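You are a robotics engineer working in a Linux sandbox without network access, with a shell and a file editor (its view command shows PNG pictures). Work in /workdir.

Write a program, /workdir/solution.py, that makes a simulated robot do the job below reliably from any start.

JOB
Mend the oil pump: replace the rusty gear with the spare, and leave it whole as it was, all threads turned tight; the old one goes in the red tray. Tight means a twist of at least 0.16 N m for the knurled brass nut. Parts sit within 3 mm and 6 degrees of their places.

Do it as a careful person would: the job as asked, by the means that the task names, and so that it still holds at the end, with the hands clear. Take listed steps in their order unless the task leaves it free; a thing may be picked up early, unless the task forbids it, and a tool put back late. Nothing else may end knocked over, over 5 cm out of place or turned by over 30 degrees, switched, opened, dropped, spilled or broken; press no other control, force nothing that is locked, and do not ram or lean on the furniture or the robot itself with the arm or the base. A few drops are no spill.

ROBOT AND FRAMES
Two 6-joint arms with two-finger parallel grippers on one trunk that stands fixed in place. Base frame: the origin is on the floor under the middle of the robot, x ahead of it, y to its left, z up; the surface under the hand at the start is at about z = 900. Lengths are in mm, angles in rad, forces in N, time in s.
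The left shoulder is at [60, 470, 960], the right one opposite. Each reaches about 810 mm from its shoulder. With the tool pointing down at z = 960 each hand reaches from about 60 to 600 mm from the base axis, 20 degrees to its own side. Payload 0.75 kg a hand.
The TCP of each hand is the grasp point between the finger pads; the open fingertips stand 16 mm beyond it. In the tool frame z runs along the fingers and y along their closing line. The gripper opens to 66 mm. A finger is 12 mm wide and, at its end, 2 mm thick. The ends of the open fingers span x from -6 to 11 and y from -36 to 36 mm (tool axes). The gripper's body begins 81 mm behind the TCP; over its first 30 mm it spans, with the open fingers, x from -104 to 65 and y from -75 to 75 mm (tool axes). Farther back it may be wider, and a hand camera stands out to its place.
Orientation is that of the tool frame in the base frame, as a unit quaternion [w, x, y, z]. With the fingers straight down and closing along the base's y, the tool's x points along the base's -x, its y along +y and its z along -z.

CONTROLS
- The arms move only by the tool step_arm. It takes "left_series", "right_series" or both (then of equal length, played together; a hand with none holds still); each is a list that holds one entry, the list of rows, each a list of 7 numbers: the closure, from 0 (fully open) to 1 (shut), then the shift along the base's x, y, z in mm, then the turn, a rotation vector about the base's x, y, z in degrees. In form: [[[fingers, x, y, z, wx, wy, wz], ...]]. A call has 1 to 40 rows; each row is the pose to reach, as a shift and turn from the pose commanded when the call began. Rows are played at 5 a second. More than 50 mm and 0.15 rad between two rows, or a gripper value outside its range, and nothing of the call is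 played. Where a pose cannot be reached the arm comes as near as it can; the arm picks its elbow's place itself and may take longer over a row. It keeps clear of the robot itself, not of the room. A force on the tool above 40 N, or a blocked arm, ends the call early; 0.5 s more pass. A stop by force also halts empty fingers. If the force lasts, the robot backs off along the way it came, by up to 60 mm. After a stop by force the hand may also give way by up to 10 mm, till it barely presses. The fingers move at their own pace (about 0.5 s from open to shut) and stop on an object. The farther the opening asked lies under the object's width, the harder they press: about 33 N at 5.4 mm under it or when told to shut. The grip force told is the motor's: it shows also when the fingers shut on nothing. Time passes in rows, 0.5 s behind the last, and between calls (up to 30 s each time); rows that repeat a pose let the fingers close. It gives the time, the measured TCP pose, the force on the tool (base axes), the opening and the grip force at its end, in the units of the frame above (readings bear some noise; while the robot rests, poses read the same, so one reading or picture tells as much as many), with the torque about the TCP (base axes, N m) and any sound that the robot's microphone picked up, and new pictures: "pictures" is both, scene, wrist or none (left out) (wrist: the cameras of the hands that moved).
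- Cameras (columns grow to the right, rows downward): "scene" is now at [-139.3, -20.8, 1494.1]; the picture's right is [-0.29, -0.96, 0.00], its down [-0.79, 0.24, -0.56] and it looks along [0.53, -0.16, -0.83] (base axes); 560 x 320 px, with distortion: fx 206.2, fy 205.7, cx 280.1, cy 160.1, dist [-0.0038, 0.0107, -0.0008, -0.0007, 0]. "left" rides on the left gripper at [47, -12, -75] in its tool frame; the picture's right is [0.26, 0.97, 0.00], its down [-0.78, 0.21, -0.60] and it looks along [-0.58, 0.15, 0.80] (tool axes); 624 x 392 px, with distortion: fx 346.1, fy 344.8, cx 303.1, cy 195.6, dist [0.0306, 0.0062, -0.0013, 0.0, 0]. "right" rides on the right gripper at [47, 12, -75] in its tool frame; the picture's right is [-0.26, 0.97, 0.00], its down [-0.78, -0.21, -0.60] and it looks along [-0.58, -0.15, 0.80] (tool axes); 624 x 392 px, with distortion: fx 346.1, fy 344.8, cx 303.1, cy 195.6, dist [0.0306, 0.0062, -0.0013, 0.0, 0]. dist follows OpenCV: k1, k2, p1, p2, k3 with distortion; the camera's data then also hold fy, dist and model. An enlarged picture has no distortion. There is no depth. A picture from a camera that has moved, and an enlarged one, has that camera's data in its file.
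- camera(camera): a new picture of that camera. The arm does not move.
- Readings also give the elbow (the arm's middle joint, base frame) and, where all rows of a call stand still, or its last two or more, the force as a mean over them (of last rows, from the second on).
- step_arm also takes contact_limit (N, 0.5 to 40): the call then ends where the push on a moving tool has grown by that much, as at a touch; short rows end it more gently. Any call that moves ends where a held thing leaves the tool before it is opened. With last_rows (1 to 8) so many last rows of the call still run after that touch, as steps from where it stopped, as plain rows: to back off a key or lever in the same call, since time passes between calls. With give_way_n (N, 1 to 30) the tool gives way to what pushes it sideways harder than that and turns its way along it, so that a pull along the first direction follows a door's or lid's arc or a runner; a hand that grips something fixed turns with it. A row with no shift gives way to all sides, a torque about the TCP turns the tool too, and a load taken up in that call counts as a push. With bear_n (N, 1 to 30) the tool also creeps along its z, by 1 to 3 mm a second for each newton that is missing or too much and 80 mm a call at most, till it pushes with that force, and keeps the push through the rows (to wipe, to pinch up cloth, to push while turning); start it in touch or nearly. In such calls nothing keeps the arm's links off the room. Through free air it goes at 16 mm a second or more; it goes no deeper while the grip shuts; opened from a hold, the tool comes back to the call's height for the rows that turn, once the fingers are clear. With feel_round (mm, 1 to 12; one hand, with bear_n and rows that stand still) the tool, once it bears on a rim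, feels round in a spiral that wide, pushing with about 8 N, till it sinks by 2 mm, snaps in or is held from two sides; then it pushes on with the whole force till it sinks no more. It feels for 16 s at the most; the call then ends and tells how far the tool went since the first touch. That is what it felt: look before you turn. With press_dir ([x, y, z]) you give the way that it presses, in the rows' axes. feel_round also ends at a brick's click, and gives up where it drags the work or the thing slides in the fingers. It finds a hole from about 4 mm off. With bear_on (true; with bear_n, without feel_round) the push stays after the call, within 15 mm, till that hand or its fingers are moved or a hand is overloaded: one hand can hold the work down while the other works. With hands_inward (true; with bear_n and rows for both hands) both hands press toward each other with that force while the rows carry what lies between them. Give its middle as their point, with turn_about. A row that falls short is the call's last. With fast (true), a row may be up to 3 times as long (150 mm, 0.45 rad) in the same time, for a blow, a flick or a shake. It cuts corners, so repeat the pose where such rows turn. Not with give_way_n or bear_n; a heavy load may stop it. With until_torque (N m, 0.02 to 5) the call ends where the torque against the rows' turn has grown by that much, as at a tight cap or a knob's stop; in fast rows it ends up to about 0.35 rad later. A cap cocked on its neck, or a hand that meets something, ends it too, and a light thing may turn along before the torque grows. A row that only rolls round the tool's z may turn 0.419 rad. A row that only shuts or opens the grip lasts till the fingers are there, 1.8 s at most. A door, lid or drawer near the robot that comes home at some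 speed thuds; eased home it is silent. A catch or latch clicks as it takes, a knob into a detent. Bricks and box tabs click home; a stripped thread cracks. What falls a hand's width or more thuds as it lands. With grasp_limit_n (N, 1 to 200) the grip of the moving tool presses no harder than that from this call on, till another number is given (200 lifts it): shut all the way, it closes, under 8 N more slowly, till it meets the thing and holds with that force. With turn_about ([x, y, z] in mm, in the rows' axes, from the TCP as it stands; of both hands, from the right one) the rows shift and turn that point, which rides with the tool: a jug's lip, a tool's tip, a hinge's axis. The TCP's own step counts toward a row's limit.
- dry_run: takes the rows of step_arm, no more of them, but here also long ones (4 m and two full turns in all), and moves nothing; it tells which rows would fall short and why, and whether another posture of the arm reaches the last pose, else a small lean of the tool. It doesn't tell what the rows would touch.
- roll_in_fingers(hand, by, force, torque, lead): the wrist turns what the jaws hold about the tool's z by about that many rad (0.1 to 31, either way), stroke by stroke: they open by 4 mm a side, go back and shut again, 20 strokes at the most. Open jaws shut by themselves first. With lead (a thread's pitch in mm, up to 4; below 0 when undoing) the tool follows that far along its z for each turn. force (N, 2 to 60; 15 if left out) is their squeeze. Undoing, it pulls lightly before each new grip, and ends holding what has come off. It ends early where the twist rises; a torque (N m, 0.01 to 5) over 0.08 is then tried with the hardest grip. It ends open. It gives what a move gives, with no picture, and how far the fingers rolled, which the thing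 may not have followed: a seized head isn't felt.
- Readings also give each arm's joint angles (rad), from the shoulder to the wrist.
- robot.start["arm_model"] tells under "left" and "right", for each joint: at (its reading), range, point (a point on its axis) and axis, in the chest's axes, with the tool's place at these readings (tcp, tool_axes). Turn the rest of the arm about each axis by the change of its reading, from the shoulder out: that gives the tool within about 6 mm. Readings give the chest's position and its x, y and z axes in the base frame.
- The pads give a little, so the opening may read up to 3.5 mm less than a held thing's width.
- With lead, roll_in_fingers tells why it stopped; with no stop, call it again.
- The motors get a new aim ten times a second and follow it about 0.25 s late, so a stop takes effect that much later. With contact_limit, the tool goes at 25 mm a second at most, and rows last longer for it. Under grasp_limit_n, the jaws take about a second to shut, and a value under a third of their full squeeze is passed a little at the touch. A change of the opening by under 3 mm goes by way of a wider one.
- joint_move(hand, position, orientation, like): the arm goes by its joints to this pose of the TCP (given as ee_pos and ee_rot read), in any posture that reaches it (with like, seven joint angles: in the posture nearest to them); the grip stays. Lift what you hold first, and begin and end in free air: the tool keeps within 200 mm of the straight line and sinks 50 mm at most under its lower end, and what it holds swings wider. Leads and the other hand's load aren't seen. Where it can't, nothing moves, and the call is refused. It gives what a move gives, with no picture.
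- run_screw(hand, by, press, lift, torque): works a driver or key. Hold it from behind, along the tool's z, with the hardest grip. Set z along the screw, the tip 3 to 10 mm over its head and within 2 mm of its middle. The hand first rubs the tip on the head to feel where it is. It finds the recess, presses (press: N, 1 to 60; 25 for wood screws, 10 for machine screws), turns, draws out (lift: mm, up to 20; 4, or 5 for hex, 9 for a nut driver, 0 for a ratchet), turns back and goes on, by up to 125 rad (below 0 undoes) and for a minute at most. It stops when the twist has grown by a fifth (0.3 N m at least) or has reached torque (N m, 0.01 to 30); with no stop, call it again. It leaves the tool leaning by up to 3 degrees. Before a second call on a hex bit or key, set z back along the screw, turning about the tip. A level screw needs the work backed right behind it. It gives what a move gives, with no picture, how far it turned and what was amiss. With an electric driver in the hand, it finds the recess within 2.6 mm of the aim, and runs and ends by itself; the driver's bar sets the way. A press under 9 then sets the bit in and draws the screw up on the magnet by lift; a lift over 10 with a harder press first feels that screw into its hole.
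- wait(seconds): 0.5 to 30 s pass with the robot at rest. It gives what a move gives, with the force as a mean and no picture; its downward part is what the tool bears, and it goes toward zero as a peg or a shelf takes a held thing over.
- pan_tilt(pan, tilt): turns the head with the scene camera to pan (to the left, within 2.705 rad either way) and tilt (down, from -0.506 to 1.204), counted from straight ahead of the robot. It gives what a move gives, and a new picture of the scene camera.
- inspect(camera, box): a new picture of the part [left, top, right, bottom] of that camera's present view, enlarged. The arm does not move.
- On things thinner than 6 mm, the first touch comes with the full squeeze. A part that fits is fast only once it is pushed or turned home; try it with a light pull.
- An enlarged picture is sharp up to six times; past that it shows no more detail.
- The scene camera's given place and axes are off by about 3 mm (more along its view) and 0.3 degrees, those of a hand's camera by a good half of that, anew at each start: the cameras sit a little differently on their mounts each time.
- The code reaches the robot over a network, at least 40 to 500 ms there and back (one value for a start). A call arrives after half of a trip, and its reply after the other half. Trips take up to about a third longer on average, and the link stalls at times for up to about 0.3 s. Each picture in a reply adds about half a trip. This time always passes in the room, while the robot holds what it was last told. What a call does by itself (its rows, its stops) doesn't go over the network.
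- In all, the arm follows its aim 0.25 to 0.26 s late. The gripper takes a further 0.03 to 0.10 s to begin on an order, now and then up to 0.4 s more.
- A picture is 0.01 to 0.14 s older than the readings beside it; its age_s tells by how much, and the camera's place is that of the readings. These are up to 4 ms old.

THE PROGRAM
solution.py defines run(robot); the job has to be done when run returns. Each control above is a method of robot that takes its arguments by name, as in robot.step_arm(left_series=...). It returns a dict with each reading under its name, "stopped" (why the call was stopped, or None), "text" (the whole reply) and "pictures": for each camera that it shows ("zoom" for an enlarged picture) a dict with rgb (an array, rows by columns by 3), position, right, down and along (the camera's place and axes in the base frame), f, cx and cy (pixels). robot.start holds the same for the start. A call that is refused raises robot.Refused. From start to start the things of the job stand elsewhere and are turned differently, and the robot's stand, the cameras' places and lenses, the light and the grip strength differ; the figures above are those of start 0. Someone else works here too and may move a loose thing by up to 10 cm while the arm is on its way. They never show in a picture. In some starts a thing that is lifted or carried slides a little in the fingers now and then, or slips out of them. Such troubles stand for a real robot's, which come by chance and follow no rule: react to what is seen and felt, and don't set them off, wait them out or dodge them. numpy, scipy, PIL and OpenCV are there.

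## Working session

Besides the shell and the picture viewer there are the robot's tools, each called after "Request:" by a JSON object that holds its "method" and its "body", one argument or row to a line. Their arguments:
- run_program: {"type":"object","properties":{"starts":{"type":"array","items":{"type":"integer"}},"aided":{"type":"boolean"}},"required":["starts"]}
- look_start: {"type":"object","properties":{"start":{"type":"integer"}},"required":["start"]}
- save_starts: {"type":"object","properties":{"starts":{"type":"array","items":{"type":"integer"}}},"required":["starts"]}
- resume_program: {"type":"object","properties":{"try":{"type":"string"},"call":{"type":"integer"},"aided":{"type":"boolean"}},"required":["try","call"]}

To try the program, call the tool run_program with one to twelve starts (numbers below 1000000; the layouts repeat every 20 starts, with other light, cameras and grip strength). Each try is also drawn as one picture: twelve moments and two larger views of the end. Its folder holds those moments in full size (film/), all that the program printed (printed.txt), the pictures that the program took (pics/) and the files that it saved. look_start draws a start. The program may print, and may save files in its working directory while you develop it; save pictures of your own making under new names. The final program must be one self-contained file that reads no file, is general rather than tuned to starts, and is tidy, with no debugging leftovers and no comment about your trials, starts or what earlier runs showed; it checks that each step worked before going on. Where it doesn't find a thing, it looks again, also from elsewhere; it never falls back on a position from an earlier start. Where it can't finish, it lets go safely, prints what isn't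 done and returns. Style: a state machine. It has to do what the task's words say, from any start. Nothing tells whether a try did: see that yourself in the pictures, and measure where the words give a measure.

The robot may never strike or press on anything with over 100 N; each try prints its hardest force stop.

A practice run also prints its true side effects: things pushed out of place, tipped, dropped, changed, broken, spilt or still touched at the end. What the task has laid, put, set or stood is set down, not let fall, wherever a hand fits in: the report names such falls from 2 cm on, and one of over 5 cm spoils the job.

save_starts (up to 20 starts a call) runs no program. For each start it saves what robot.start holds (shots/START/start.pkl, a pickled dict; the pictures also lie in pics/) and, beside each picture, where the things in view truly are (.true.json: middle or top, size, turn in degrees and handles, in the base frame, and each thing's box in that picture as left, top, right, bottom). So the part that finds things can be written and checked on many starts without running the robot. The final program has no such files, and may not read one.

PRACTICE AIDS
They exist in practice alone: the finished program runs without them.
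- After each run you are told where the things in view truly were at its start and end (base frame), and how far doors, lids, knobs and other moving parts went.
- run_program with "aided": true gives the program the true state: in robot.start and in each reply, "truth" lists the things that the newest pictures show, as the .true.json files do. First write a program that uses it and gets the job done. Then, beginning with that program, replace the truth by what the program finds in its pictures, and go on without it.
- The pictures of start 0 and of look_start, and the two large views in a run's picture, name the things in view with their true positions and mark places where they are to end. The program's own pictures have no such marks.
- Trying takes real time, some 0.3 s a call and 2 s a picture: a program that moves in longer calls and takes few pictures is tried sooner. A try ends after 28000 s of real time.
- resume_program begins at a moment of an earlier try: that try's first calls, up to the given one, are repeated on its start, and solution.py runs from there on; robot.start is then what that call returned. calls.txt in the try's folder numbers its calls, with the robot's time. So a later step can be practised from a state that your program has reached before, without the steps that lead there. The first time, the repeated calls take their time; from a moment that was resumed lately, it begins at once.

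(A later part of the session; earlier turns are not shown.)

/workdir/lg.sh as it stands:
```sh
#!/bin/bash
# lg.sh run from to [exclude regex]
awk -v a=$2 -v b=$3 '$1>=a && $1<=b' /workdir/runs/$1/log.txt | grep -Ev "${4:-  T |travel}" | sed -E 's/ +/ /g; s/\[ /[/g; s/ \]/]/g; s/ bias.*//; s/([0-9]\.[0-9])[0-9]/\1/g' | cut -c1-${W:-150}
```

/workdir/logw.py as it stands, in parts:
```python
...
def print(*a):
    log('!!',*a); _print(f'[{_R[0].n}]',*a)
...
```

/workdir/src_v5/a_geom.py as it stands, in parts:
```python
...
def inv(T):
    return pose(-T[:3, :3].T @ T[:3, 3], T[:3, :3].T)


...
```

```bash
cd /workdir; cat > t20.py <<'E'
import pickle,numpy as np,sys
from scipy.spatial.transform import Rotation as R
L=pickle.load(open('runs/020_start48/log.pkl','rb'))
np.set_printoptions(precision=2,suppress=True,linewidth=200)
for n in list(range(757,795)):
    name,k,r=L[n]
    if name=='camera': continue
    rows=k.get('right_series',[[]])[0]
    print(n,name,len(rows),np.array(rows[-1]) if rows else '',np.array(r['right_joint angles']),np.array(r['right_ee_pos']))
for n in (788,789): print(L[n][2]['text'][:600]); print(np.array(L[n][1]['right_series'][0]))
E
python t20.py
```

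```text
758 step_arm 1 [0.45 0.   0.   0.   0.   0.   0.  ] [ 0.63 -0.1   0.    1.88 -0.07  1.36 -0.03] [ 328.9 -289.1 1002.4]
759 step_arm 24 [  0.45   2.66  12.93 -47.03 -45.05 -18.54 168.12] [ 0.69 -0.32  0.    2.33 -0.2   0.62 -2.92] [ 331.  -277.   962.1]
761 step_arm 4 [  0.45  12.7    7.21 -24.04  -0.02  -2.19   0.25] [ 0.7  -0.24  0.    2.37 -0.3   0.49 -2.84] [ 342.  -270.5  937.6]
763 step_arm 11 [  0.45   9.01   7.19 -11.73   0.49  -0.72   0.61] [ 0.69 -0.17  0.    2.36 -0.34  0.42 -2.8 ] [ 352.5 -262.3  925.2]
764 step_arm 10 [ 0.45 -1.23 -0.45 -2.46 -0.16  0.21  0.  ] [ 0.69 -0.17  0.    2.36 -0.33  0.42 -2.81] [ 350.4 -262.9  922.7]
765 step_arm 10 [ 0.45  0.01 -0.09 -0.95 -0.06 -0.06 -0.05] [ 0.69 -0.17  0.    2.37 -0.35  0.41 -2.79] [ 350.6 -264.1  921.3]
766 step_arm 1 [1. 0. 0. 0. 0. 0. 0.] [ 0.69 -0.17  0.    2.37 -0.35  0.41 -2.79] [ 350.5 -264.   921.2]
768 step_arm 4 [ 1.    1.7   0.2  22.29  0.2  -0.5  -0.24] [ 0.69 -0.2   0.    2.34 -0.29  0.48 -2.85] [ 348.4 -264.8  933.3]
769 step_arm 40 [   1.    -14.21  -12.71   24.13   78.38   75.62 -116.03] [ 0.28 -0.31  0.    2.47  1.19  0.64 -1.77] [ 338.9 -274.5  969.9]
770 step_arm 2 [  1.     0.61   0.44 -26.65  -0.01  -0.36   0.25] [ 0.28 -0.23  0.    2.52  1.35  0.61 -1.97] [ 339.5 -273.1  943.2]
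772 step_arm 7 [  1.     3.76  11.87  14.65   1.61  -0.12 -45.31] [ 0.62 -0.34  0.    2.59  1.71  0.   -1.8 ] [ 339.6 -269.7  946.8]
774 step_arm 2 [  1.    -3.16  -1.31 -16.04  -0.44   0.52   0.58] [ 0.61 -0.32  0.    2.62  2.81  0.05 -2.92] [ 336.8 -271.   936.1]
775 step_arm 1 [ 1.   -0.04  0.16 -2.44  0.02  0.02  0.03] [ 0.61 -0.3   0.    2.62  2.94  0.06 -3.04] [ 337.4 -271.1  933.1]
776 step_arm 1 [ 1.   -0.04  0.16 -2.44  0.02  0.02  0.03] [ 0.61 -0.3   0.    2.63  2.98  0.07 -3.08] [ 337.4 -271.2  931.6]
777 step_arm 1 [ 1.   -0.04  0.16 -2.45  0.02  0.02  0.03] [ 0.62 -0.29  0.    2.63  2.98  0.09 -3.08] [ 337.  -270.5  928.9]
778 step_arm 1 [ 1.   -0.04  0.16 -2.45  0.02  0.02  0.03] [ 0.62 -0.28  0.    2.64  2.96  0.11 -3.06] [ 336.4 -269.2  926.2]
779 step_arm 1 [ 1.   -0.04  0.16 -2.45  0.02  0.02  0.03] [ 0.62 -0.27  0.    2.64  2.94  0.12 -3.05] [ 336.3 -268.9  924.2]
780 step_arm 1 [ 1.   -0.01  0.12 -2.43  0.02  0.01  0.02] [ 0.62 -0.26  0.    2.64  2.96  0.13 -3.06] [ 336.3 -268.9  922.2]
781 step_arm 1 [ 1.    0.05  0.03 -2.39  0.   -0.01 -0.  ] [ 0.61 -0.26  0.    2.64  2.94  0.13 -3.05] [ 336.3 -269.   922.1]
782 step_arm 1 [ 1.    0.09 -0.08 -2.38 -0.01 -0.03 -0.02] [ 0.61 -0.26  0.    2.64  2.94  0.14 -3.05] [ 337.4 -268.1  921.8]
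783 step_arm 1 [ 1.    0.16 -0.15 -2.32 -0.02 -0.05 -0.05] [ 0.61 -0.25  0.    2.64  2.95  0.16 -3.05] [ 338.3 -267.2  921.8]
784 step_arm 3 [ 1.   -0.2  -3.41  5.85 -0.24 -0.82 20.18] [ 0.34 -0.2   0.    2.61  1.64  0.48 -2.18] [ 334.2 -273.9  918.3]
785 step_arm 1 [0.45 0.   0.   0.   0.   0.   0.  ] [ 0.34 -0.2   0.    2.6   1.63  0.49 -2.18] [ 334.1 -273.7  918.3]
786 step_arm 5 [  0.45 -30.89 -25.64  23.74  -0.88   0.69  -0.47] [ 0.27 -0.41  0.    2.66  1.29  0.55 -1.84] [ 307.3 -297.8  943.1]
788 step_arm 1 [0.45 0.   0.   0.   0.   0.   0.  ] [ 0.27 -0.42  0.    2.66  1.29  0.55 -1.84] [ 306.4 -298.6  942.7]
789 step_arm 11 [  0.45  38.63  14.63  18.7  -32.44  38.78  -2.63] [ 0.47  0.03  0.    1.89  0.2   1.3  -0.52] [ 342.7 -285.6  961.1]
791 step_arm 4 [  0.45   1.47   2.66 -26.7    0.09   0.08   0.64] [ 0.47  0.07  0.    1.92  0.2   1.23 -0.54] [ 347.1 -282.3  938.3]
793 step_arm 11 [  0.45   1.78   1.13 -13.81   0.49  -0.36   0.18] [ 0.47  0.09  0.    1.95  0.21  1.17 -0.56] [ 347.  -281.1  920. ]
794 step_arm 10 [ 0.45 -1.15  3.66  3.32  0.16 -1.83  0.57] [ 0.49  0.08  0.    1.96  0.2   1.15 -0.55] [ 346.4 -277.3  923.5]
t: 1238.7
left_ee_pos: [255.2, 472.9, 1145.6]
left_ee_rot: [-0.01, 0.003, 1.0, 0.012]
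left_wrist_force: [-0.6, -1.2, -0.6]
left_mean force: [0.16, -0.12, -0.1]
left_torque: [0.02, 0.01, 0.03]
left_gripper_width: 41.2
left_gripper_force: 0.1
left_joint angles: [0.01, -0.482, 0.0, 1.742, -0.026, 1.904, -0.003]
left_elbow: [-23.1, 473.4, 1255.2]
right_ee_pos: [306.4, -298.6, 942.7]
right_ee_rot: [0.38, -0.463, 0.78, 0.182]
right_wrist_force: [6.9, 3.4, -1.8]
right_mean force: [6.54, 3.47, -1.98]
right_torque: [-0.03, -0.1, -0.18]
right_gripper_width: 36.8
right_gripper_force: 0.1
right_joint angl
[[0.45 0.   0.   0.   0.   0.   0.  ]]
t: 1241.5
left_ee_pos: [255.2, 472.9, 1145.6]
left_ee_rot: [-0.01, 0.003, 1.0, 0.012]
left_wrist_force: [0.1, 0.4, -0.2]
left_torque: [-0.02, 0.04, -0.01]
left_gripper_width: 41.2
left_gripper_force: 0.0
left_joint angles: [0.01, -0.482, 0.0, 1.742, -0.026, 1.904, -0.003]
left_elbow: [-23.1, 473.4, 1255.2]
right_ee_pos: [342.7, -285.6, 961.1]
right_ee_rot: [-0.036, -0.443, 0.891, 0.095]
right_wrist_force: [-6.3, -2.4, -0.5]
right_torque: [0.07, 0.0, -0.03]
right_gripper_width: 36.8
right_gripper_force: 0.1
right_joint angles: [0.466, 0.026, 0.0, 1.89, 0.197, 1.302, -0.518]
right_elbow: [118.9,
[[  0.45   3.72   0.62  24.04   0.19  -0.75  -0.38]
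 [  0.45   7.73   2.68  22.54  -3.69   3.79  -0.55]
 [  0.45  12.26   3.94  23.    -7.32   8.05  -0.89]
 [  0.45  16.73   5.37  23.46 -10.92  12.33  -1.21]
 [  0.45  21.11   6.94  23.88 -14.49  16.63  -1.51]
 [  0.45  25.42   8.64  24.27 -18.04  20.94  -1.79]
 [  0.45  29.62  10.47  24.63 -21.57  25.26  -2.05]
 [  0.45  33.53  12.29  24.67 -25.11  29.64  -2.29]
 [  0.45  37.22  14.15  24.56 -28.65  34.05  -2.52]
 [  0.45  40.78  16.13  24.43 -32.18  38.45  -2.69]
 [  0.45  38.63  14.63  18.7  -32.44  38.78  -2.63]]
```

```bash
cd /workdir; cat > st8.py <<'E'
import pickle,numpy as np,glob
from scipy.spatial.transform import Rotation as R
q=lambda w:R.from_quat([w[1],w[2],w[3],w[0]])
for d in sorted(glob.glob('runs/01[89]_*')+glob.glob('runs/020_*')):
    L=pickle.load(open(d+'/log.pkl','rb')); cmd={}; out=[]
    for n,(name,k,r) in enumerate(L):
        if name=='joint_move': cmd[k['hand']]=[np.array(k['position']),q(k['orientation'])]
        if name=='step_arm':
            for s in ('left','right'):
                if s+'_series' in k and s in cmd:
                    row=np.array(k[s+'_series'][0][-1]); c=cmd[s]; c[0]=c[0]+row[1:4]; c[1]=R.from_rotvec(np.radians(row[4:]))*c[1]
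                    if r['stopped']: del cmd[s]; continue
                    dp=c[0]-r[s+'_ee_pos']
                    out.append((n,np.linalg.norm(dp),np.degrees((c[1]*q(r[s+'_ee_rot']).inv()).magnitude()),r[s+'_joint angles'][5],np.linalg.norm(dp[:2])))
    o=np.array(out); a=o[o[:,1].argmax()]; b=o[o[:,2].argmax()]
    print(d[5:],f'pos max {a[1]:.0f} at {a[0]:.0f} p99 {np.percentile(o[:,1],99):.0f} flat max {o[:,4].max():.0f}| rot max {b[2]:.1f} at {b[0]:.0f} p99 {np.percentile(o[:,2],99):.1f} | min q5 {o[:,3].min():.2f}')
E
python st8.py
```

```text
018_start20 pos max 30 at 450 p99 24 flat max 6| rot max 3.1 at 645 p99 3.0 | min q5 0.85
018_start21 pos max 31 at 550 p99 25 flat max 6| rot max 3.3 at 550 p99 2.9 | min q5 0.60
018_start23 pos max 30 at 332 p99 24 flat max 7| rot max 3.2 at 332 p99 2.8 | min q5 1.06
018_start24 pos max 25 at 297 p99 21 flat max 7| rot max 3.0 at 297 p99 2.6 | min q5 0.83
018_start25 pos max 24 at 477 p99 24 flat max 8| rot max 2.9 at 17 p99 2.6 | min q5 0.84
018_start26 pos max 30 at 522 p99 25 flat max 6| rot max 3.2 at 1267 p99 2.9 | min q5 0.62
018_start27 pos max 32 at 509 p99 26 flat max 7| rot max 3.7 at 1176 p99 3.5 | min q5 0.65
018_start29 pos max 31 at 449 p99 25 flat max 7| rot max 3.4 at 514 p99 3.1 | min q5 0.75
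018_start30 pos max 27 at 325 p99 24 flat max 9| rot max 3.2 at 377 p99 2.8 | min q5 1.08
018_start35 pos max 28 at 385 p99 24 flat max 7| rot max 3.2 at 385 p99 2.7 | min q5 0.84
018_start36 pos max 33 at 501 p99 24 flat max 6| rot max 3.2 at 434 p99 2.9 | min q5 0.77
018_start37 pos max 29 at 431 p99 24 flat max 6| rot max 3.4 at 413 p99 2.9 | min q5 0.85
019_start22 pos max 28 at 423 p99 25 flat max 6| rot max 3.4 at 419 p99 2.8 | min q5 0.87
019_start28 pos max 27 at 709 p99 22 flat max 6| rot max 3.1 at 323 p99 2.7 | min q5 0.99
019_start31 pos max 27 at 1201 p99 25 flat max 4| rot max 3.1 at 499 p99 2.9 | min q5 0.73
019_start32 pos max 29 at 358 p99 26 flat max 8| rot max 3.3 at 343 p99 3.0 | min q5 0.78
019_start33 pos max 27 at 520 p99 24 flat max 7| rot max 3.5 at 1093 p99 3.2 | min q5 0.40
019_start34 pos max 28 at 320 p99 21 flat max 8| rot max 3.3 at 320 p99 2.6 | min q5 0.73
019_start38 pos max 29 at 1135 p99 28 flat max 5| rot max 3.5 at 578 p99 3.2 | min q5 0.77
019_start39 pos max 33 at 441 p99 24 flat max 8| rot max 3.3 at 441 p99 2.9 | min q5 0.75
019_start40 pos max 30 at 457 p99 23 flat max 5| rot max 3.4 at 1067 p99 2.7 | min q5 0.83
019_start45 pos max 27 at 419 p99 25 flat max 7| rot max 3.3 at 433 p99 3.0 | min q5 0.99
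019_start50 pos max 30 at 323 p99 21 flat max 7| rot max 3.3 at 323 p99 2.7 | min q5 1.08
019_start55 pos max 31 at 415 p99 24 flat max 6| rot max 3.1 at 399 p99 2.8 | min q5 0.85
020_start41 pos max 31 at 514 p99 25 flat max 7| rot max 3.4 at 514 p99 3.0 | min q5 0.62
020_start42 pos max 27 at 455 p99 24 flat max 7| rot max 3.4 at 429 p99 2.8 | min q5 0.84
020_start43 pos max 30 at 337 p99 24 flat max 7| rot max 3.3 at 337 p99 2.7 | min q5 0.76
020_start44 pos max 25 at 324 p99 24 flat max 6| rot max 2.9 at 276 p99 2.7 | min q5 0.82
020_start46 pos max 33 at 562 p99 27 flat max 8| rot max 3.6 at 1748 p99 3.0 | min q5 0.64
020_start47 pos max 31 at 570 p99 24 flat max 17| rot max 3.9 at 1924 p99 3.1 | min q5 0.67
020_start48 pos max 40 at 1024 p99 33 flat max 33| rot max 20.9 at 990 p99 19.9 | min q5 0.00
020_start49 pos max 31 at 507 p99 26 flat max 7| rot max 3.4 at 503 p99 2.9 | min q5 0.73
020_start51 pos max 28 at 1325 p99 26 flat max 7| rot max 3.6 at 1262 p99 3.2 | min q5 0.71
020_start52 pos max 29 at 357 p99 26 flat max 8| rot max 3.3 at 331 p99 3.1 | min q5 0.79
020_start53 pos max 29 at 1402 p99 25 flat max 6| rot max 3.6 at 1434 p99 3.0 | min q5 0.38
020_start56 pos max 25 at 913 p99 23 flat max 6| rot max 3.2 at 1125 p99 2.9 | min q5 0.74
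```

```bash
cd /workdir; cat runs/020_start46/printed.txt | tail -30; W=190 ./lg.sh 020_start46 780 1000 "  T |travel|probe|screw|regrip|creep|settle|took" | head -120
```

```text
[125] UNDO_NUT: test release
[126] the nut 1 slipped out of the fingers
[563] SCRAP_GEAR: the right hand cannot set the rusty gear down there
[593] SCRAP_GEAR: the right arm stopped: stopped in row 9 (right hand): the held thing left the tool; the commanded pose is now the measured one
[594] the rusty gear slipped out of the fingers
[617] SCRAP_GEAR: test release
[619] the rusty gear slipped out of the fingers
[766] FIT_COVER: the right arm stopped: stopped in row 11 (right hand): the held thing left the tool; the commanded pose is now the measured one
[767] the cover slipped out of the fingers
[919] FIT_NUT: the left hand finds no grasp on the nut 1
[986] FIT_NUT: the left hand finds no grasp on the nut 1
[1069] FIT_NUT: the left arm stopped: stopped in row 5 (left hand): the held thing left the tool; the commanded pose is now the measured one
[1071] the nut 1 slipped out of the fingers
[1084] FIT_NUT: the left hand finds no grasp on the nut 1
[1149] FIT_NUT: the left hand finds no grasp on the nut 1
[1218] FIT_NUT: the left hand finds no grasp on the nut 1
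[1761] Not done: FIT_NUT nut 1
 783 1294.5 watch cover 199 0.7 slid 199 0.7 [-0.0 -0.4 -0.0 0.0 0.1 0.0]
 786 1303.4 watch cover 186 0.6 slid 189 0.6 [0.0 0.0 0.0 0.0 -0.2 0.2]
 786 1303.4 line_up [2.4 -0.3 -11.8 -0.3 0.3 -0.0]
 794 1317.0 watch cover 187 0.6 slid 187 0.6 [-0.0 0. 0.0 0.0 -0.0 0.0]
 794 1317.0 line_up [0.4 0.0 1.4 0.0 -0.1 0.1]
 815 1334.9 insert rests at 0.5
 821 1341.6 gauge cover 208 0.8 [-0.1 -0.4 0.1 0.1 -0.1 -0.2]
 821 1341.6 cover at [-0.1 -0.3 0. 0. -0. -0.3]
 821 1341.6 == FIT_NUT nut 1 cpu 140
 822 1348.7 left sweep lean 12 range 2.6
 825 1354.4 sight nut 1 36 0.6 [-2.4 0.2 3.7 0.6 -0.0 1.5]
 828 1357.2 sight nut 1 47 0.6 [0.5 0.0 2.3 -3.6 -0.6 -0.4]
 828 1357.2 left picks nut 1 lean 0 ROUGH roll 0.1 effort 17
 830 1359.0 sight nut 1 55 0.6 [-0.3 0.5 2.1 -0.9 -1.1 -0.1]
 835 1368.5 watch nut 1 52 0.6 slid 52 0.6 [-0.2 -1.2 -0.2 0.1 -0.2 -0.8]
 836 1370.3 park nut 1 at [385. 238. 911.] tilts (np.float64(90.0), np.float64(100.0))
 838 1375.4 watch nut 1 48 0.6 slid 49 0.6 [-0.0 -0.1 0.0 0.0 -0.0 -0.2]
 840 1376.7 watch nut 1 49 0.6 slid 51 0.6 [-0.0 -0.0 0.0 0.0 -0.0 -0.1]
 853 1388.1 sight nut 1 47 0.6 [0.9 0.8 1.6 0.9 2.3 5.4]
 856 1394.1 sight nut 1 36 0.7 [-0.5 0.2 0.2 1.3 3. -0.3]
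 859 1397.3 sight nut 1 48 0.6 [1.3 -0.1 0.1 -2.9 -0.5 -0.0]
 859 1397.3 left picks nut 1 lean 90 roll -0.3 effort 25
 861 1399.1 sight nut 1 54 0.6 [-0.6 0.7 0.4 -2.9 -0.1 0.2]
 867 1411.2 watch nut 1 47 0.6 slid 48 0.6 [0.0 0.4 0.6 -0.0 -0.4 0.0]
 868 1413.0 park nut 1 at [385. 238. 911.] tilts (np.float64(90.0), np.float64(100.0))
 870 1418.7 watch nut 1 43 0.5 slid 46 0.6 [-0.0 -0.0 0.1 0. -0.0 0.1]
 872 1419.9 watch nut 1 44 0.5 slid 47 0.6 [-0.0 0.0 0.0 -0. -0.0 0.1]
 885 1431.4 sight nut 1 49 0.6 [0.5 0.1 1.0 0.9 2.1 0.5]
 888 1438.8 sight nut 1 38 0.7 [-0.9 -0.5 -0.4 2.1 1.1 0.8]
 891 1442.2 sight nut 1 47 0.6 [1.5 0.0 -0.6 -3.0 -1.0 -0.6]
 891 1442.2 left picks nut 1 lean 90 roll -0.4 effort 25
 893 1444.0 sight nut 1 52 0.6 [-0.0 0.7 -0.0 -2.3 -0.4 -1.]
 898 1453.5 watch nut 1 46 0.6 slid 46 0.6 [-0.3 -0.3 0.6 0.0 -0.3 -0.4]
 899 1455.3 park nut 1 at [385. 238. 911.] tilts (np.float64(90.0), np.float64(100.0))
 901 1461.2 watch nut 1 40 0.5 slid 42 0.5 [-0.1 0.2 -0.0 -0.0 -0.0 0.1]
 903 1462.4 watch nut 1 40 0.5 slid 42 0.5 [-0.0 0.0 0.0 -0. -0.0 0.0]
 916 1473.9 sight nut 1 49 0.6 [-2.8 -1.1 1.5 -0.0 2.5 0.2]
 916 1473.9 relay nut 1 left -> left at [370. 240. 900.] tilts (7, -7)
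 919 1478.7 sight nut 1 36 0.7 [-1.2 -0.4 0.0 3.1 1.7 1.2]
 919 1478.7 !! FIT_NUT: the left hand finds no grasp on the nut 1
 922 1482.7 == FIT_NUT nut 1 cpu 169
 922 1482.7 left sweep lean 12 range 2.6
 924 1489.6 sight nut 1 36 0.7 [0.1 -0.0 0.0 1.0 -1.3 0.0]
 927 1492.7 sight nut 1 47 0.6 [1.1 0.0 -0.1 -3.8 -1.1 -1.6]
 927 1492.7 left picks nut 1 lean 90 roll -0.3 effort 25
 929 1494.5 sight nut 1 54 0.6 [0.2 0.3 -0.2 -1.1 -0.2 -0.0]
 933 1501.4 watch nut 1 48 0.6 slid 48 0.6 [-0.0 -0.4 0.7 0.0 -0.2 0.1]
 934 1503.2 park nut 1 at [385. 238. 911.] tilts (np.float64(90.0), np.float64(100.0))
 936 1508.8 watch nut 1 31 0.4 slid 46 0.6 [-1.2 0.2 3.0 -0.2 4.7 -1.9]
 938 1510.1 watch nut 1 40 0.6 slid 42 0.6 [0.0 0.0 -0.0 -0. 0.0 0.0]
 952 1522.2 sight nut 1 47 0.6 [0.9 2.2 3.1 0.3 1.8 -0.9]
 955 1528.2 sight nut 1 35 0.7 [-0.6 -0.1 0.2 3.0 2.3 -0.3]
 958 1531.5 sight nut 1 48 0.6 [1.5 -0.0 -0.8 -3.7 -1.4 -1.2]
 958 1531.5 left picks nut 1 lean 90 roll -0.4 effort 28
 960 1533.3 sight nut 1 56 0.6 [0.3 0.3 -0.6 -1.2 0.6 0.0]
 965 1542.8 watch nut 1 41 0.5 slid 43 0.5 [-0.2 -0.2 0.7 0. -0.0 0.1]
 966 1544.6 park nut 1 at [385. 238. 911.] tilts (np.float64(90.0), np.float64(100.0))
 968 1550.3 watch nut 1 37 0.5 slid 43 0.6 [-0.7 0.2 0.5 0.1 4.3 -0.7]
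 970 1551.5 watch nut 1 41 0.6 slid 43 0.5 [0. -0.0 0.0 0. 0.0 -0.0]
 983 1563.0 sight nut 1 47 0.6 [1.6 1.9 2.4 0.2 1.0 0.2]
 983 1563.0 relay nut 1 left -> left at [370. 240. 900.] tilts (7, -7)
 986 1567.0 sight nut 1 35 0.7 [-1.0 -0.0 0.8 2.8 1.3 0.5]
 986 1567.0 !! FIT_NUT: the left hand finds no grasp on the nut 1
 989 1571.0 == FIT_NUT nut 1 cpu 190
 989 1571.0 left sweep lean 12 range 2.6
 991 1578.7 sight nut 1 34 0.6 [0.7 -0.3 -0.3 1.3 -0.6 -0.9]
 994 1582.5 sight nut 1 48 0.6 [0.8 -0.0 -0.4 -4.2 -0.6 -0.6]
 994 1582.5 left picks nut 1 lean 90 roll -0.4 effort 25
 996 1584.3 sight nut 1 53 0.6 [-0.2 0.8 0.1 -2.0 -0.4 -0.3]
```

```bash
cd /workdir; cat mc2.py; cat sub.py; sed -n 1,200p mock.py
```

```text
# mock recovery of random falls
import faulthandler; faulthandler.dump_traceback_later(60,exit=False) if "-d" in __import__("sys").argv else 0
from rp import *
import mc,mock,time,dev,builtins
dev.log=lambda *a: (LOG.append(' '.join(map(str,a))),'-d' in sys.argv and print(round(time.process_time()),*a,flush=True)) if a[0].startswith('  ') and a[0][2]!=' ' else None
dev.print=lambda *a: LOG.append('!! '+' '.join(map(str,a)))
dev.log_state=lambda *a:None
what=sys.argv[1]; t00=time.time(); res=Counter()
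def ground(job,run):
    d=f'runs/{run}'; n=sorted(int(f.split('ck_')[1][:-4]) for f in glob.glob(d+'/ck_*.b64'))[1]
    _,(rough,shown),_=pickle.loads(zlib.decompress(base64.b64decode(open(f'{d}/ck_{n}.b64').read())))
    g=Map.__new__(Map); x,y=np.meshgrid(np.arange(120,800,Map.CELL),np.arange(-800,700,Map.CELL),indexing='ij')
    g.points=np.dstack([x,y,np.full(x.shape,BENCH)]); g.shown=shown; g.roughness=lambda: rough.astype(np.float32)/255; job.bench.ground=g
def let_go(s):
    th,s.load=s.load,None; T=s.pose@s.grip.held; t=tilt_of(T)/DEG
    ts=np.degrees([0,*th.kind.tilts]); k=ts[np.abs(ts-t).argmin()] if t>12 else 0
    if t>12 and k==0: k=ts[1]
    out=unit(T[:3,2]*[1,1,0]+1e-3*X); low=(apply(T,th.kind.corners)[:,2]).min()
    p=apply(T,th.kind.middle); p[2]=s.bench.floor_under(p,s.bench.solids(th))
    if not s.bench.over_pump(p): T=th.kind.resting(p,turn_onto(T[:3,2],math.sin(k*DEG)*out+math.cos(k*DEG)*Z)@T[:3,:3])
    s.bench.found(th,T); s.fingers(s.grip.opening); s.back_off()
Hand.let_go=let_go
for run,job,th,hit in mc.cases(what,200):
    if time.time()-t00>float(sys.argv[3]): break
    LOG=[]; r=mock.Fake(0); job.robot=job.bench.robot=r; ground(job,run); b=job.bench; b.blocked=[]
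    for h in job.hands: h.robot=r; h.errors=np.zeros(9); h.in_step=True; h.load=None; h.goal=h.joints_for(h.home); h.play([])
    t0=time.process_time(); tilt=round(tilt_of(th.T)/DEG); where=apply(inv(b.pump.T),th.middle).round()
    step={'rusty':job.scrap_gear,'spare':job.fit_gear,'nut':lambda n:(job.undo_nut(n) if b.over_pump(n.middle) else 0,job.fit_nut(n))}[what]
    ok=False
    for k in range(3):
        try: step(th); ok=True; break
        except Setback as e: LOG.append('!! '+str(e)); job.recover()
    res[tilt,ok]+=1; picks=[l.split('lean')[1].split(' roll')[0] for l in LOG if 'picks' in l]
    print(run,'tilt',tilt,where,'OK' if ok else 'FAIL',f'cpu {time.process_time()-t0:.0f}',''.join(picks[:8]),{l for l in LOG if l.startswith('!!')} or '',flush=True)
print(sorted(res.items()))
def sub(f,a,b,n=1):
    f='/workdir/src/'+f if '/' not in f else f
    s=open(f).read(); assert s.count(a)>=1,(f,a); assert n==0 or s.count(a)==1,('many',f,a); open(f,'w').write(s.replace(a,b))
def between(f,a,b,new):
    f='/workdir/src/'+f if '/' not in f else f
    s=open(f).read(); i=s.index(a); j=s.index(b,i+1) if b else len(s); open(f,'w').write(s[:i]+new+s[j:])
import sys,time,inspect
from dev import *
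import builtins
TR=pickle.load(open('truth.pkl','rb')); LEAF=pickle.load(open('leaf.pkl','rb')); UNITS=np.r_[1,1,1,[1/DEG]*3]
import dev
V='-v' in sys.argv
def _log(*a):
    if V or (a and isinstance(a[0],str) and a[0].startswith('  ') and a[0][2]!=' '): builtins.print(*a)
dev.log=_log; dev.UNITS=UNITS; dev.log_state=lambda j,s,t: builtins.print('==',s.name,t.name if t else '',round(time.process_time())) if V else None
class Fake:
    Refused=KeyError
    def __init__(s,n): s.start=pickle.load(open(f'shots/{n}/start.pkl','rb')); s.n=n; s.rows=0; s.worst=(99,)
def commands(self,poses):
    for T in poses:
        q=self.chain.inverse(T,self.goal); F=self.chain.forward(q)[0]
        if np.abs(q-self.goal).max()>0.6 or np.abs(difference(F,T)[:3]).max()>1 or np.any(q<self.chain.range[:,0]) or np.any(q>self.chain.range[:,1]): builtins.print('   BAD',self.side,inspect.stack()[2].function,T[:3,3],q,self.goal,self.stretch(T))
        self.goal=q; self.robot.rows+=1
        if inspect.stack()[2].function=='travel' and self.bench.pump.T is not None:
            c=self.clearance(gripper_bulk(T,self.width),self.bench.solids())
            if c<self.robot.worst[0]: self.robot.worst=(round(c,1),self.side,T[:3,3].round())
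    return []
def play(self,c,**k):
    self.q=self.goal; self.read=self.command=self.chain.forward(self.q)[0]; self.robot.rows+=3.5
    if self.opening>0: self.width=self.opening
def pinch(self,thing,grip,squeeze=0): self.width=grip.least+4; self.opening=0; self.robot.rows+=8
def probe(self,mm,firmly=7):
    f=inspect.stack()[1].function; self.move(shifted(self.target,Z*(-12 if f=='put' else mm+12 if f=='insert' else -7))); self.robot.rows+=30; return True
def anchor(self,view,but=None): self.acquainted=True; return True
Hand.commands=commands; Hand.play=play; Hand.pinch=pinch; Hand.probe=probe; Hand.anchor=anchor; Hand.look=lambda s:None
Hand.settle=lambda s,T,*a,**k:s.move(T); Hand.gauge=lambda s,t:s.bench.found(t,t.T); Hand.sight=lambda s,t,mm:None; Hand.watch=lambda s,fresh=0:s.feel()
Hand.get_in_step=lambda s:None; dev.show=lambda *a:None; Hand.calibrate=lambda s,v:None; Hand.comes_along=lambda s:inspect.stack()[1].function=='unscrew'; Hand.twist=lambda s:0.; Hand.twisted=lambda s,e:inspect.stack()[1].frame.f_locals['rise']<0
def dp(s): s.overlook(apply(s.bench.pump.T,Z*FACE),75); return .1
Hand.driver_phase=dp
def scan(b,th):
    t=TR[b.robot.n]; n={'pump':'oil pump body','block':'spare part block'}.get(th.name,th.name)
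    if n=='leaflet': b.found(th,LEAF[b.robot.n][0]); return True
    if n not in t: return False
    T=truth_pose(t[n],900)
    if t[n].get('tilt'): T=th.kind.resting(T[:3,3],turn(level(t[n]['yaw']*DEG)*40*DEG))
    b.found(th,T); return True
def chart(b):
    f=f'runs/011_start{b.robot.n}/pics/003_scene.png'
    if os.path.exists(f): b.scene=View(loadpic(f)); return chart0(b)
    b.ground=Map(View(loadpic('runs/011_start0/pics/003_scene.png')),BENCH); b.ground.tints*=0; x=b.pump.T[0,3]
    b.edge=LEAF[b.robot.n][1]
chart0=Bench.chart; Bench.scan=scan; Bench.chart=chart; Bench.face=lambda *a:None
for n in [int(a) for a in sys.argv[1:] if a!='-v'] if __name__=='__main__' else []:
    print('######',n); r=Fake(n); t0=time.process_time(); Job(r).run(); print('   sim',round(r.rows/5),'cpu',round(time.process_time()-t0),'worst',r.worst)
```

```bash
cd /workdir; cat runs/020_start56/printed.txt | tail -30; W=220 ./lg.sh 020_start56 335 372 "probe|screw|regrip|creep|settle|took" | head -60;  W=220 ./lg.sh 020_start46 540 600 "probe|screw|regrip|creep|settle|took" | head -60
```

```text
[367] SCRAP_GEAR: the right arm stopped: stopped in row 13 (right hand): the held thing left the tool; the commanded pose is now the measured one
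[368] the rusty gear slipped out of the fingers
[409] FIND: the rusty gear is nowhere to be seen
[447] FIND: the rusty gear is nowhere to be seen
[465] FIT_GEAR: test release
[502] FIT_GEAR: the right arm stopped: stopped in row 8 (right hand): the held thing left the tool; the commanded pose is now the measured one
[503] the spare slipped out of the fingers
[564] FIT_COVER: the right arm stopped: stopped in row 15 (right hand): the held thing left the tool; the commanded pose is now the measured one
[565] the cover slipped out of the fingers
[581] FIT_COVER: test release
[582] the cover slipped out of the fingers
[1133] INSPECT: the rusty gear is not in the tray
[1138] Not done: SCRAP_GEAR rusty gear
 335 650.0 T splined:415,-74,952,y-88,t0 spare:487,72,924,y82,t0 cover:415,-93,957,y-88,t0 nut:418,-228,909,y-148,t0 nut:392,-268,909,y-129,t0 nut:460,-217,909,y-148,t0 nut:440,-268,909,y-147,t0
 335 650.0 right picks cover lean 0 roll 0.7 effort 10
 337 652.3 T splined:415,-74,952,y-88,t0 spare:487,72,924,y82,t0 cover:415,-93,957,y-88,t0 nut:418,-228,909,y-148,t0 nut:392,-268,909,y-129,t0 nut:460,-217,909,y-148,t0 nut:440,-268,909,y-147,t0
 341 658.2 T splined:415,-74,952,y-88,t0 spare:487,72,924,y82,t0 cover:415,-93,957,y-89,t0 nut:418,-228,909,y-148,t0 nut:392,-268,909,y-129,t0 nut:460,-217,909,y-148,t0 nut:440,-268,909,y-147,t0
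 341 658.2 watch cover 168 0.6 slid 176 0.6 [0.1 -0.3 -0.6 -0.1 0.1 0.6]
 342 662.0 park cover at [430. -350. 900.] tilts (0,)
 342 662.0 right travel to [436. -350. 978.] room 20 of 5
 344 667.6 T splined:415,-75,952,y-88,t0 spare:487,72,924,y82,t0 cover:428,-350,965,y179,t0 nut:418,-228,909,y-148,t0 nut:392,-268,909,y-129,t0 nut:460,-217,909,y-148,t0 nut:440,-268,909,y-147,t0
 344 667.6 watch cover 179 0.6 slid 178 0.6 [-0.1 0.0 0.1 0.0 -0.0 -0.1]
 346 669.4 T splined:415,-75,952,y-88,t0 spare:487,72,924,y82,t0 cover:428,-350,965,y179,t0 nut:418,-228,909,y-148,t0 nut:392,-268,909,y-129,t0 nut:460,-217,909,y-148,t0 nut:440,-268,909,y-147,t0
 346 669.4 watch cover 177 0.6 slid 178 0.6 [-0.0 0.0 0.0 0.0 -0.0 -0.0]
 357 682.7 T splined:415,-75,952,y-88,t0 spare:487,72,924,y82,t0 cover:428,-350,911,y179,t0 nut:418,-228,909,y-148,t0 nut:392,-268,909,y-129,t0 nut:460,-217,909,y-148,t0 nut:440,-268,909,y-147,t0
 357 682.7 sight cover 176 0.7 [-0.0 -0.0 -0.6 0.1 -0.2 -0.0]
 357 682.7 == SCRAP_GEAR rusty gear cpu 28
 357 682.7 relay rusty gear right -> left at [390. 40. 900.] tilts (0,)
 358 685.6 right travel to [400. -123. 1009.] room 21 of 1
 360 688.5 T splined:415,-75,952,y-88,t0 spare:487,72,924,y82,t0 cover:428,-350,911,y179,t0 nut:418,-228,909,y-148,t0 nut:392,-268,909,y-129,t0 nut:460,-217,909,y-148,t0 nut:440,-268,909,y-147,t0 rusty:416,-111,941,y-73,
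 360 688.5 gauge rusty gear 113 0.6 [-0.2 -0.0 0.2 0.2 -0.4 15.0]
 360 688.5 right picks rusty gear lean 24 roll -0.2 effort 54
 362 691.8 T splined:415,-75,952,y-88,t0 spare:487,72,924,y82,t0 cover:428,-350,911,y179,t0 nut:418,-228,909,y-148,t0 nut:392,-268,909,y-129,t0 nut:460,-217,909,y-148,t0 nut:440,-268,909,y-147,t0 rusty:416,-111,941,y-73,
 362 691.8 gauge rusty gear 114 0.5 [-0.1 0.0 0.6 0.3 -0.3 15.1]
 365 697.6 T splined:415,-75,952,y-88,t0 spare:487,72,924,y82,t0 cover:428,-350,911,y179,t0 nut:418,-228,909,y-148,t0 nut:392,-268,909,y-129,t0 nut:460,-217,909,y-148,t0 nut:440,-268,909,y-147,t0 rusty:416,-110,941,y-73,
 365 697.6 watch rusty gear 85 0.3 slid 87 0.3 [-0.5 0.3 -0.3 -0.0 -0.4 -0.3]
 366 701.1 right travel to [389. 38. 992.] room 20 of 5
 367 704.8 >> heard: thud, thud stopped in row 13 (right hand): the held thing left the tool; the commanded pose is now the measured one
 367 704.8 !! SCRAP_GEAR: the right arm stopped: stopped in row 13 (right hand): the held thing left the tool; the commanded pose is now the measured one
 368 705.8 !! the rusty gear slipped out of the fingers
 371 710.1 == FIND rusty gear cpu 31
 372 711.4 right travel to [260. -470. 1140.] room 20 of 1
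 541 902.3 T splined:391,-35,952,y-100,t0 spare:405,281,924,y151,t0 cover:365,-302,967,y180,t0 nut:389,230,910,y30,t90 nut:336,-170,909,y-113,t0 nut:395,-222,909,y176,t0 nut:376,-181,909,y-135,t0
 541 902.3 watch cover 178 0.6 slid 179 0.6 [-0.0 -0. 0.0 0. -0.0 0.0]
 552 913.5 T splined:391,-35,952,y-100,t0 spare:405,281,924,y151,t0 cover:365,-302,911,y179,t0 nut:389,230,910,y30,t90 nut:336,-170,909,y-113,t0 nut:395,-222,909,y176,t0 nut:376,-181,909,y-135,t0
 552 913.5 sight cover 189 0.7 [-0.4 -0.0 0.3 0.1 0.2 -0.2]
 552 913.5 == SCRAP_GEAR rusty gear cpu 42
 552 913.5 relay rusty gear right -> left at [350.9 113.0 918.] tilts (0,)
 553 916.0 right travel to [374. -90. 1006.] room 20 of 1
 555 918.7 T splined:391,-35,952,y-100,t0 spare:405,281,924,y151,t0 cover:365,-302,911,y179,t0 nut:389,230,910,y30,t90 nut:336,-170,909,y-113,t0 nut:395,-222,909,y176,t0 nut:376,-181,909,y-135,t0 rusty:385,-71,941,y-85,t
 555 918.7 gauge rusty gear 101 0.6 [-0.0 -0.0 0.0 0.4 -0.2 15.0]
 555 918.7 right picks rusty gear lean 32 roll -0.0 effort 72
 557 921.8 T splined:391,-35,952,y-100,t0 spare:405,281,924,y151,t0 cover:365,-302,911,y179,t0 nut:389,230,910,y30,t90 nut:336,-170,909,y-113,t0 nut:395,-222,909,y176,t0 nut:376,-181,909,y-135,t0 rusty:385,-71,941,y-85,t
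 557 921.8 gauge rusty gear 123 0.6 [-0. -0.1 0.2 0.3 -0.4 15.1]
 560 927.1 T splined:391,-35,952,y-100,t0 spare:405,281,924,y151,t0 cover:365,-302,911,y179,t0 nut:389,230,910,y30,t90 nut:336,-170,909,y-113,t0 nut:395,-222,909,y176,t0 nut:376,-181,909,y-135,t0 rusty:385,-70,941,y-85,t
 560 927.1 watch rusty gear 101 0.4 slid 101 0.4 [-0.2 -0.1 -0.1 0.2 -0.4 0.3]
 561 930.1 right travel to [350. 111. 1009.] room 20 of 5
 563 933.5 T splined:391,-35,952,y-100,t0 spare:405,281,924,y151,t0 cover:365,-302,911,y179,t0 nut:389,230,910,y30,t90 nut:336,-170,909,y-113,t0 nut:395,-222,909,y176,t0 nut:376,-181,909,y-135,t0 rusty:342,114,971,y-59,t
 563 933.5 watch rusty gear 75 0.3 slid 99 0.4 [-2.7 0.1 1.4 -0.2 -5.0 -0.0]
 563 933.5 !! SCRAP_GEAR: the right hand cannot set the rusty gear down there
 566 937.4 == SCRAP_GEAR rusty gear cpu 47
 566 937.4 relay rusty gear right -> left at [510. 0. 900.] tilts (0,)
 566 937.4 right travel to [509. -1. 991.] room 20 of 1
 568 940.3 T splined:391,-35,952,y-100,t0 spare:405,281,924,y151,t0 cover:365,-302,911,y179,t0 nut:389,230,910,y30,t90 nut:336,-170,909,y-113,t0 nut:395,-222,909,y176,t0 nut:376,-181,909,y-135,t0 rusty:506,-3,963,y-75,t3
 568 940.3 watch rusty gear 102 0.4 slid 106 0.4 [0.0 0.0 -0.0 0.0 0.0 0.0]
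 570 941.8 T splined:391,-35,952,y-100,t0 spare:405,281,924,y151,t0 cover:365,-302,911,y179,t0 nut:389,230,910,y30,t90 nut:336,-170,909,y-113,t0 nut:395,-222,909,y176,t0 nut:376,-181,909,y-135,t0 rusty:506,-3,963,y-75,t3
 570 941.8 watch rusty gear 103 0.4 slid 104 0.4 [0.0 -0.0 -0.0 0.0 0.0 0.]
 582 953.5 T splined:391,-35,952,y-100,t0 spare:405,281,924,y151,t0 cover:365,-302,911,y179,t0 nut:389,230,910,y30,t90 nut:336,-170,909,y-113,t0 nut:395,-222,909,y176,t0 nut:376,-181,909,y-135,t0 rusty:506,-1,924,y-75,t0
 582 953.5 sight rusty gear 136 0.5 [-0.1 -1.0 -0.1 0.9 -0.9 0.2]
 582 953.5 relay rusty gear right -> left at [350.9 113.0 918.] tilts (0,)
 583 955.7 right travel to [493. -21. 989.] room 20 of 1
 585 956.9 T splined:391,-35,952,y-100,t0 spare:405,281,924,y151,t0 cover:365,-302,911,y179,t0 nut:389,230,910,y30,t90 nut:336,-170,909,y-113,t0 nut:395,-222,909,y176,t0 nut:376,-181,909,y-135,t0 rusty:506,-1,924,y-75,t0
 585 956.9 sight rusty gear 134 0.5 [0.1 0.4 -0.2 0.3 -0.6 -0.2]
 585 956.9 right picks rusty gear lean 32 roll -0.0 effort 72
 587 959.0 T splined:391,-35,952,y-100,t0 spare:405,281,924,y151,t0 cover:365,-302,911,y179,t0 nut:389,230,910,y30,t90 nut:336,-170,909,y-113,t0 nut:395,-222,909,y176,t0 nut:376,-181,909,y-135,t0 rusty:506,-1,924,y-75,t0
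 587 959.0 sight rusty gear 151 0.5 [0.4 1.0 -0.3 0.9 -0.9 -0.0]
 591 964.2 T splined:391,-35,952,y-100,t0 spare:405,281,924,y151,t0 cover:365,-302,911,y179,t0 nut:389,230,910,y30,t90 nut:336,-170,909,y-113,t0 nut:395,-222,909,y176,t0 nut:376,-181,909,y-135,t0 rusty:506,-1,924,y-75,t1
 591 964.2 watch rusty gear 120 0.5 slid 118 0.5 [-1.0 0.4 -0.0 0.2 -0.6 -0.1]
 592 967.3 right travel to [349. 110. 1009.] room 20 of 1
 593 969.9 >> stopped in row 9 (right hand): the held thing left the tool; the commanded pose is now the measured one
 593 969.9 !! SCRAP_GEAR: the right arm stopped: stopped in row 9 (right hand): the held thing left the tool; the commanded pose is now the measured one
 594 970.8 !! the rusty gear slipped out of the fingers
 597 974.4 == FIND rusty gear cpu 51
 598 975.3 right travel to [260. -470. 1140.] room 21 of 1
```

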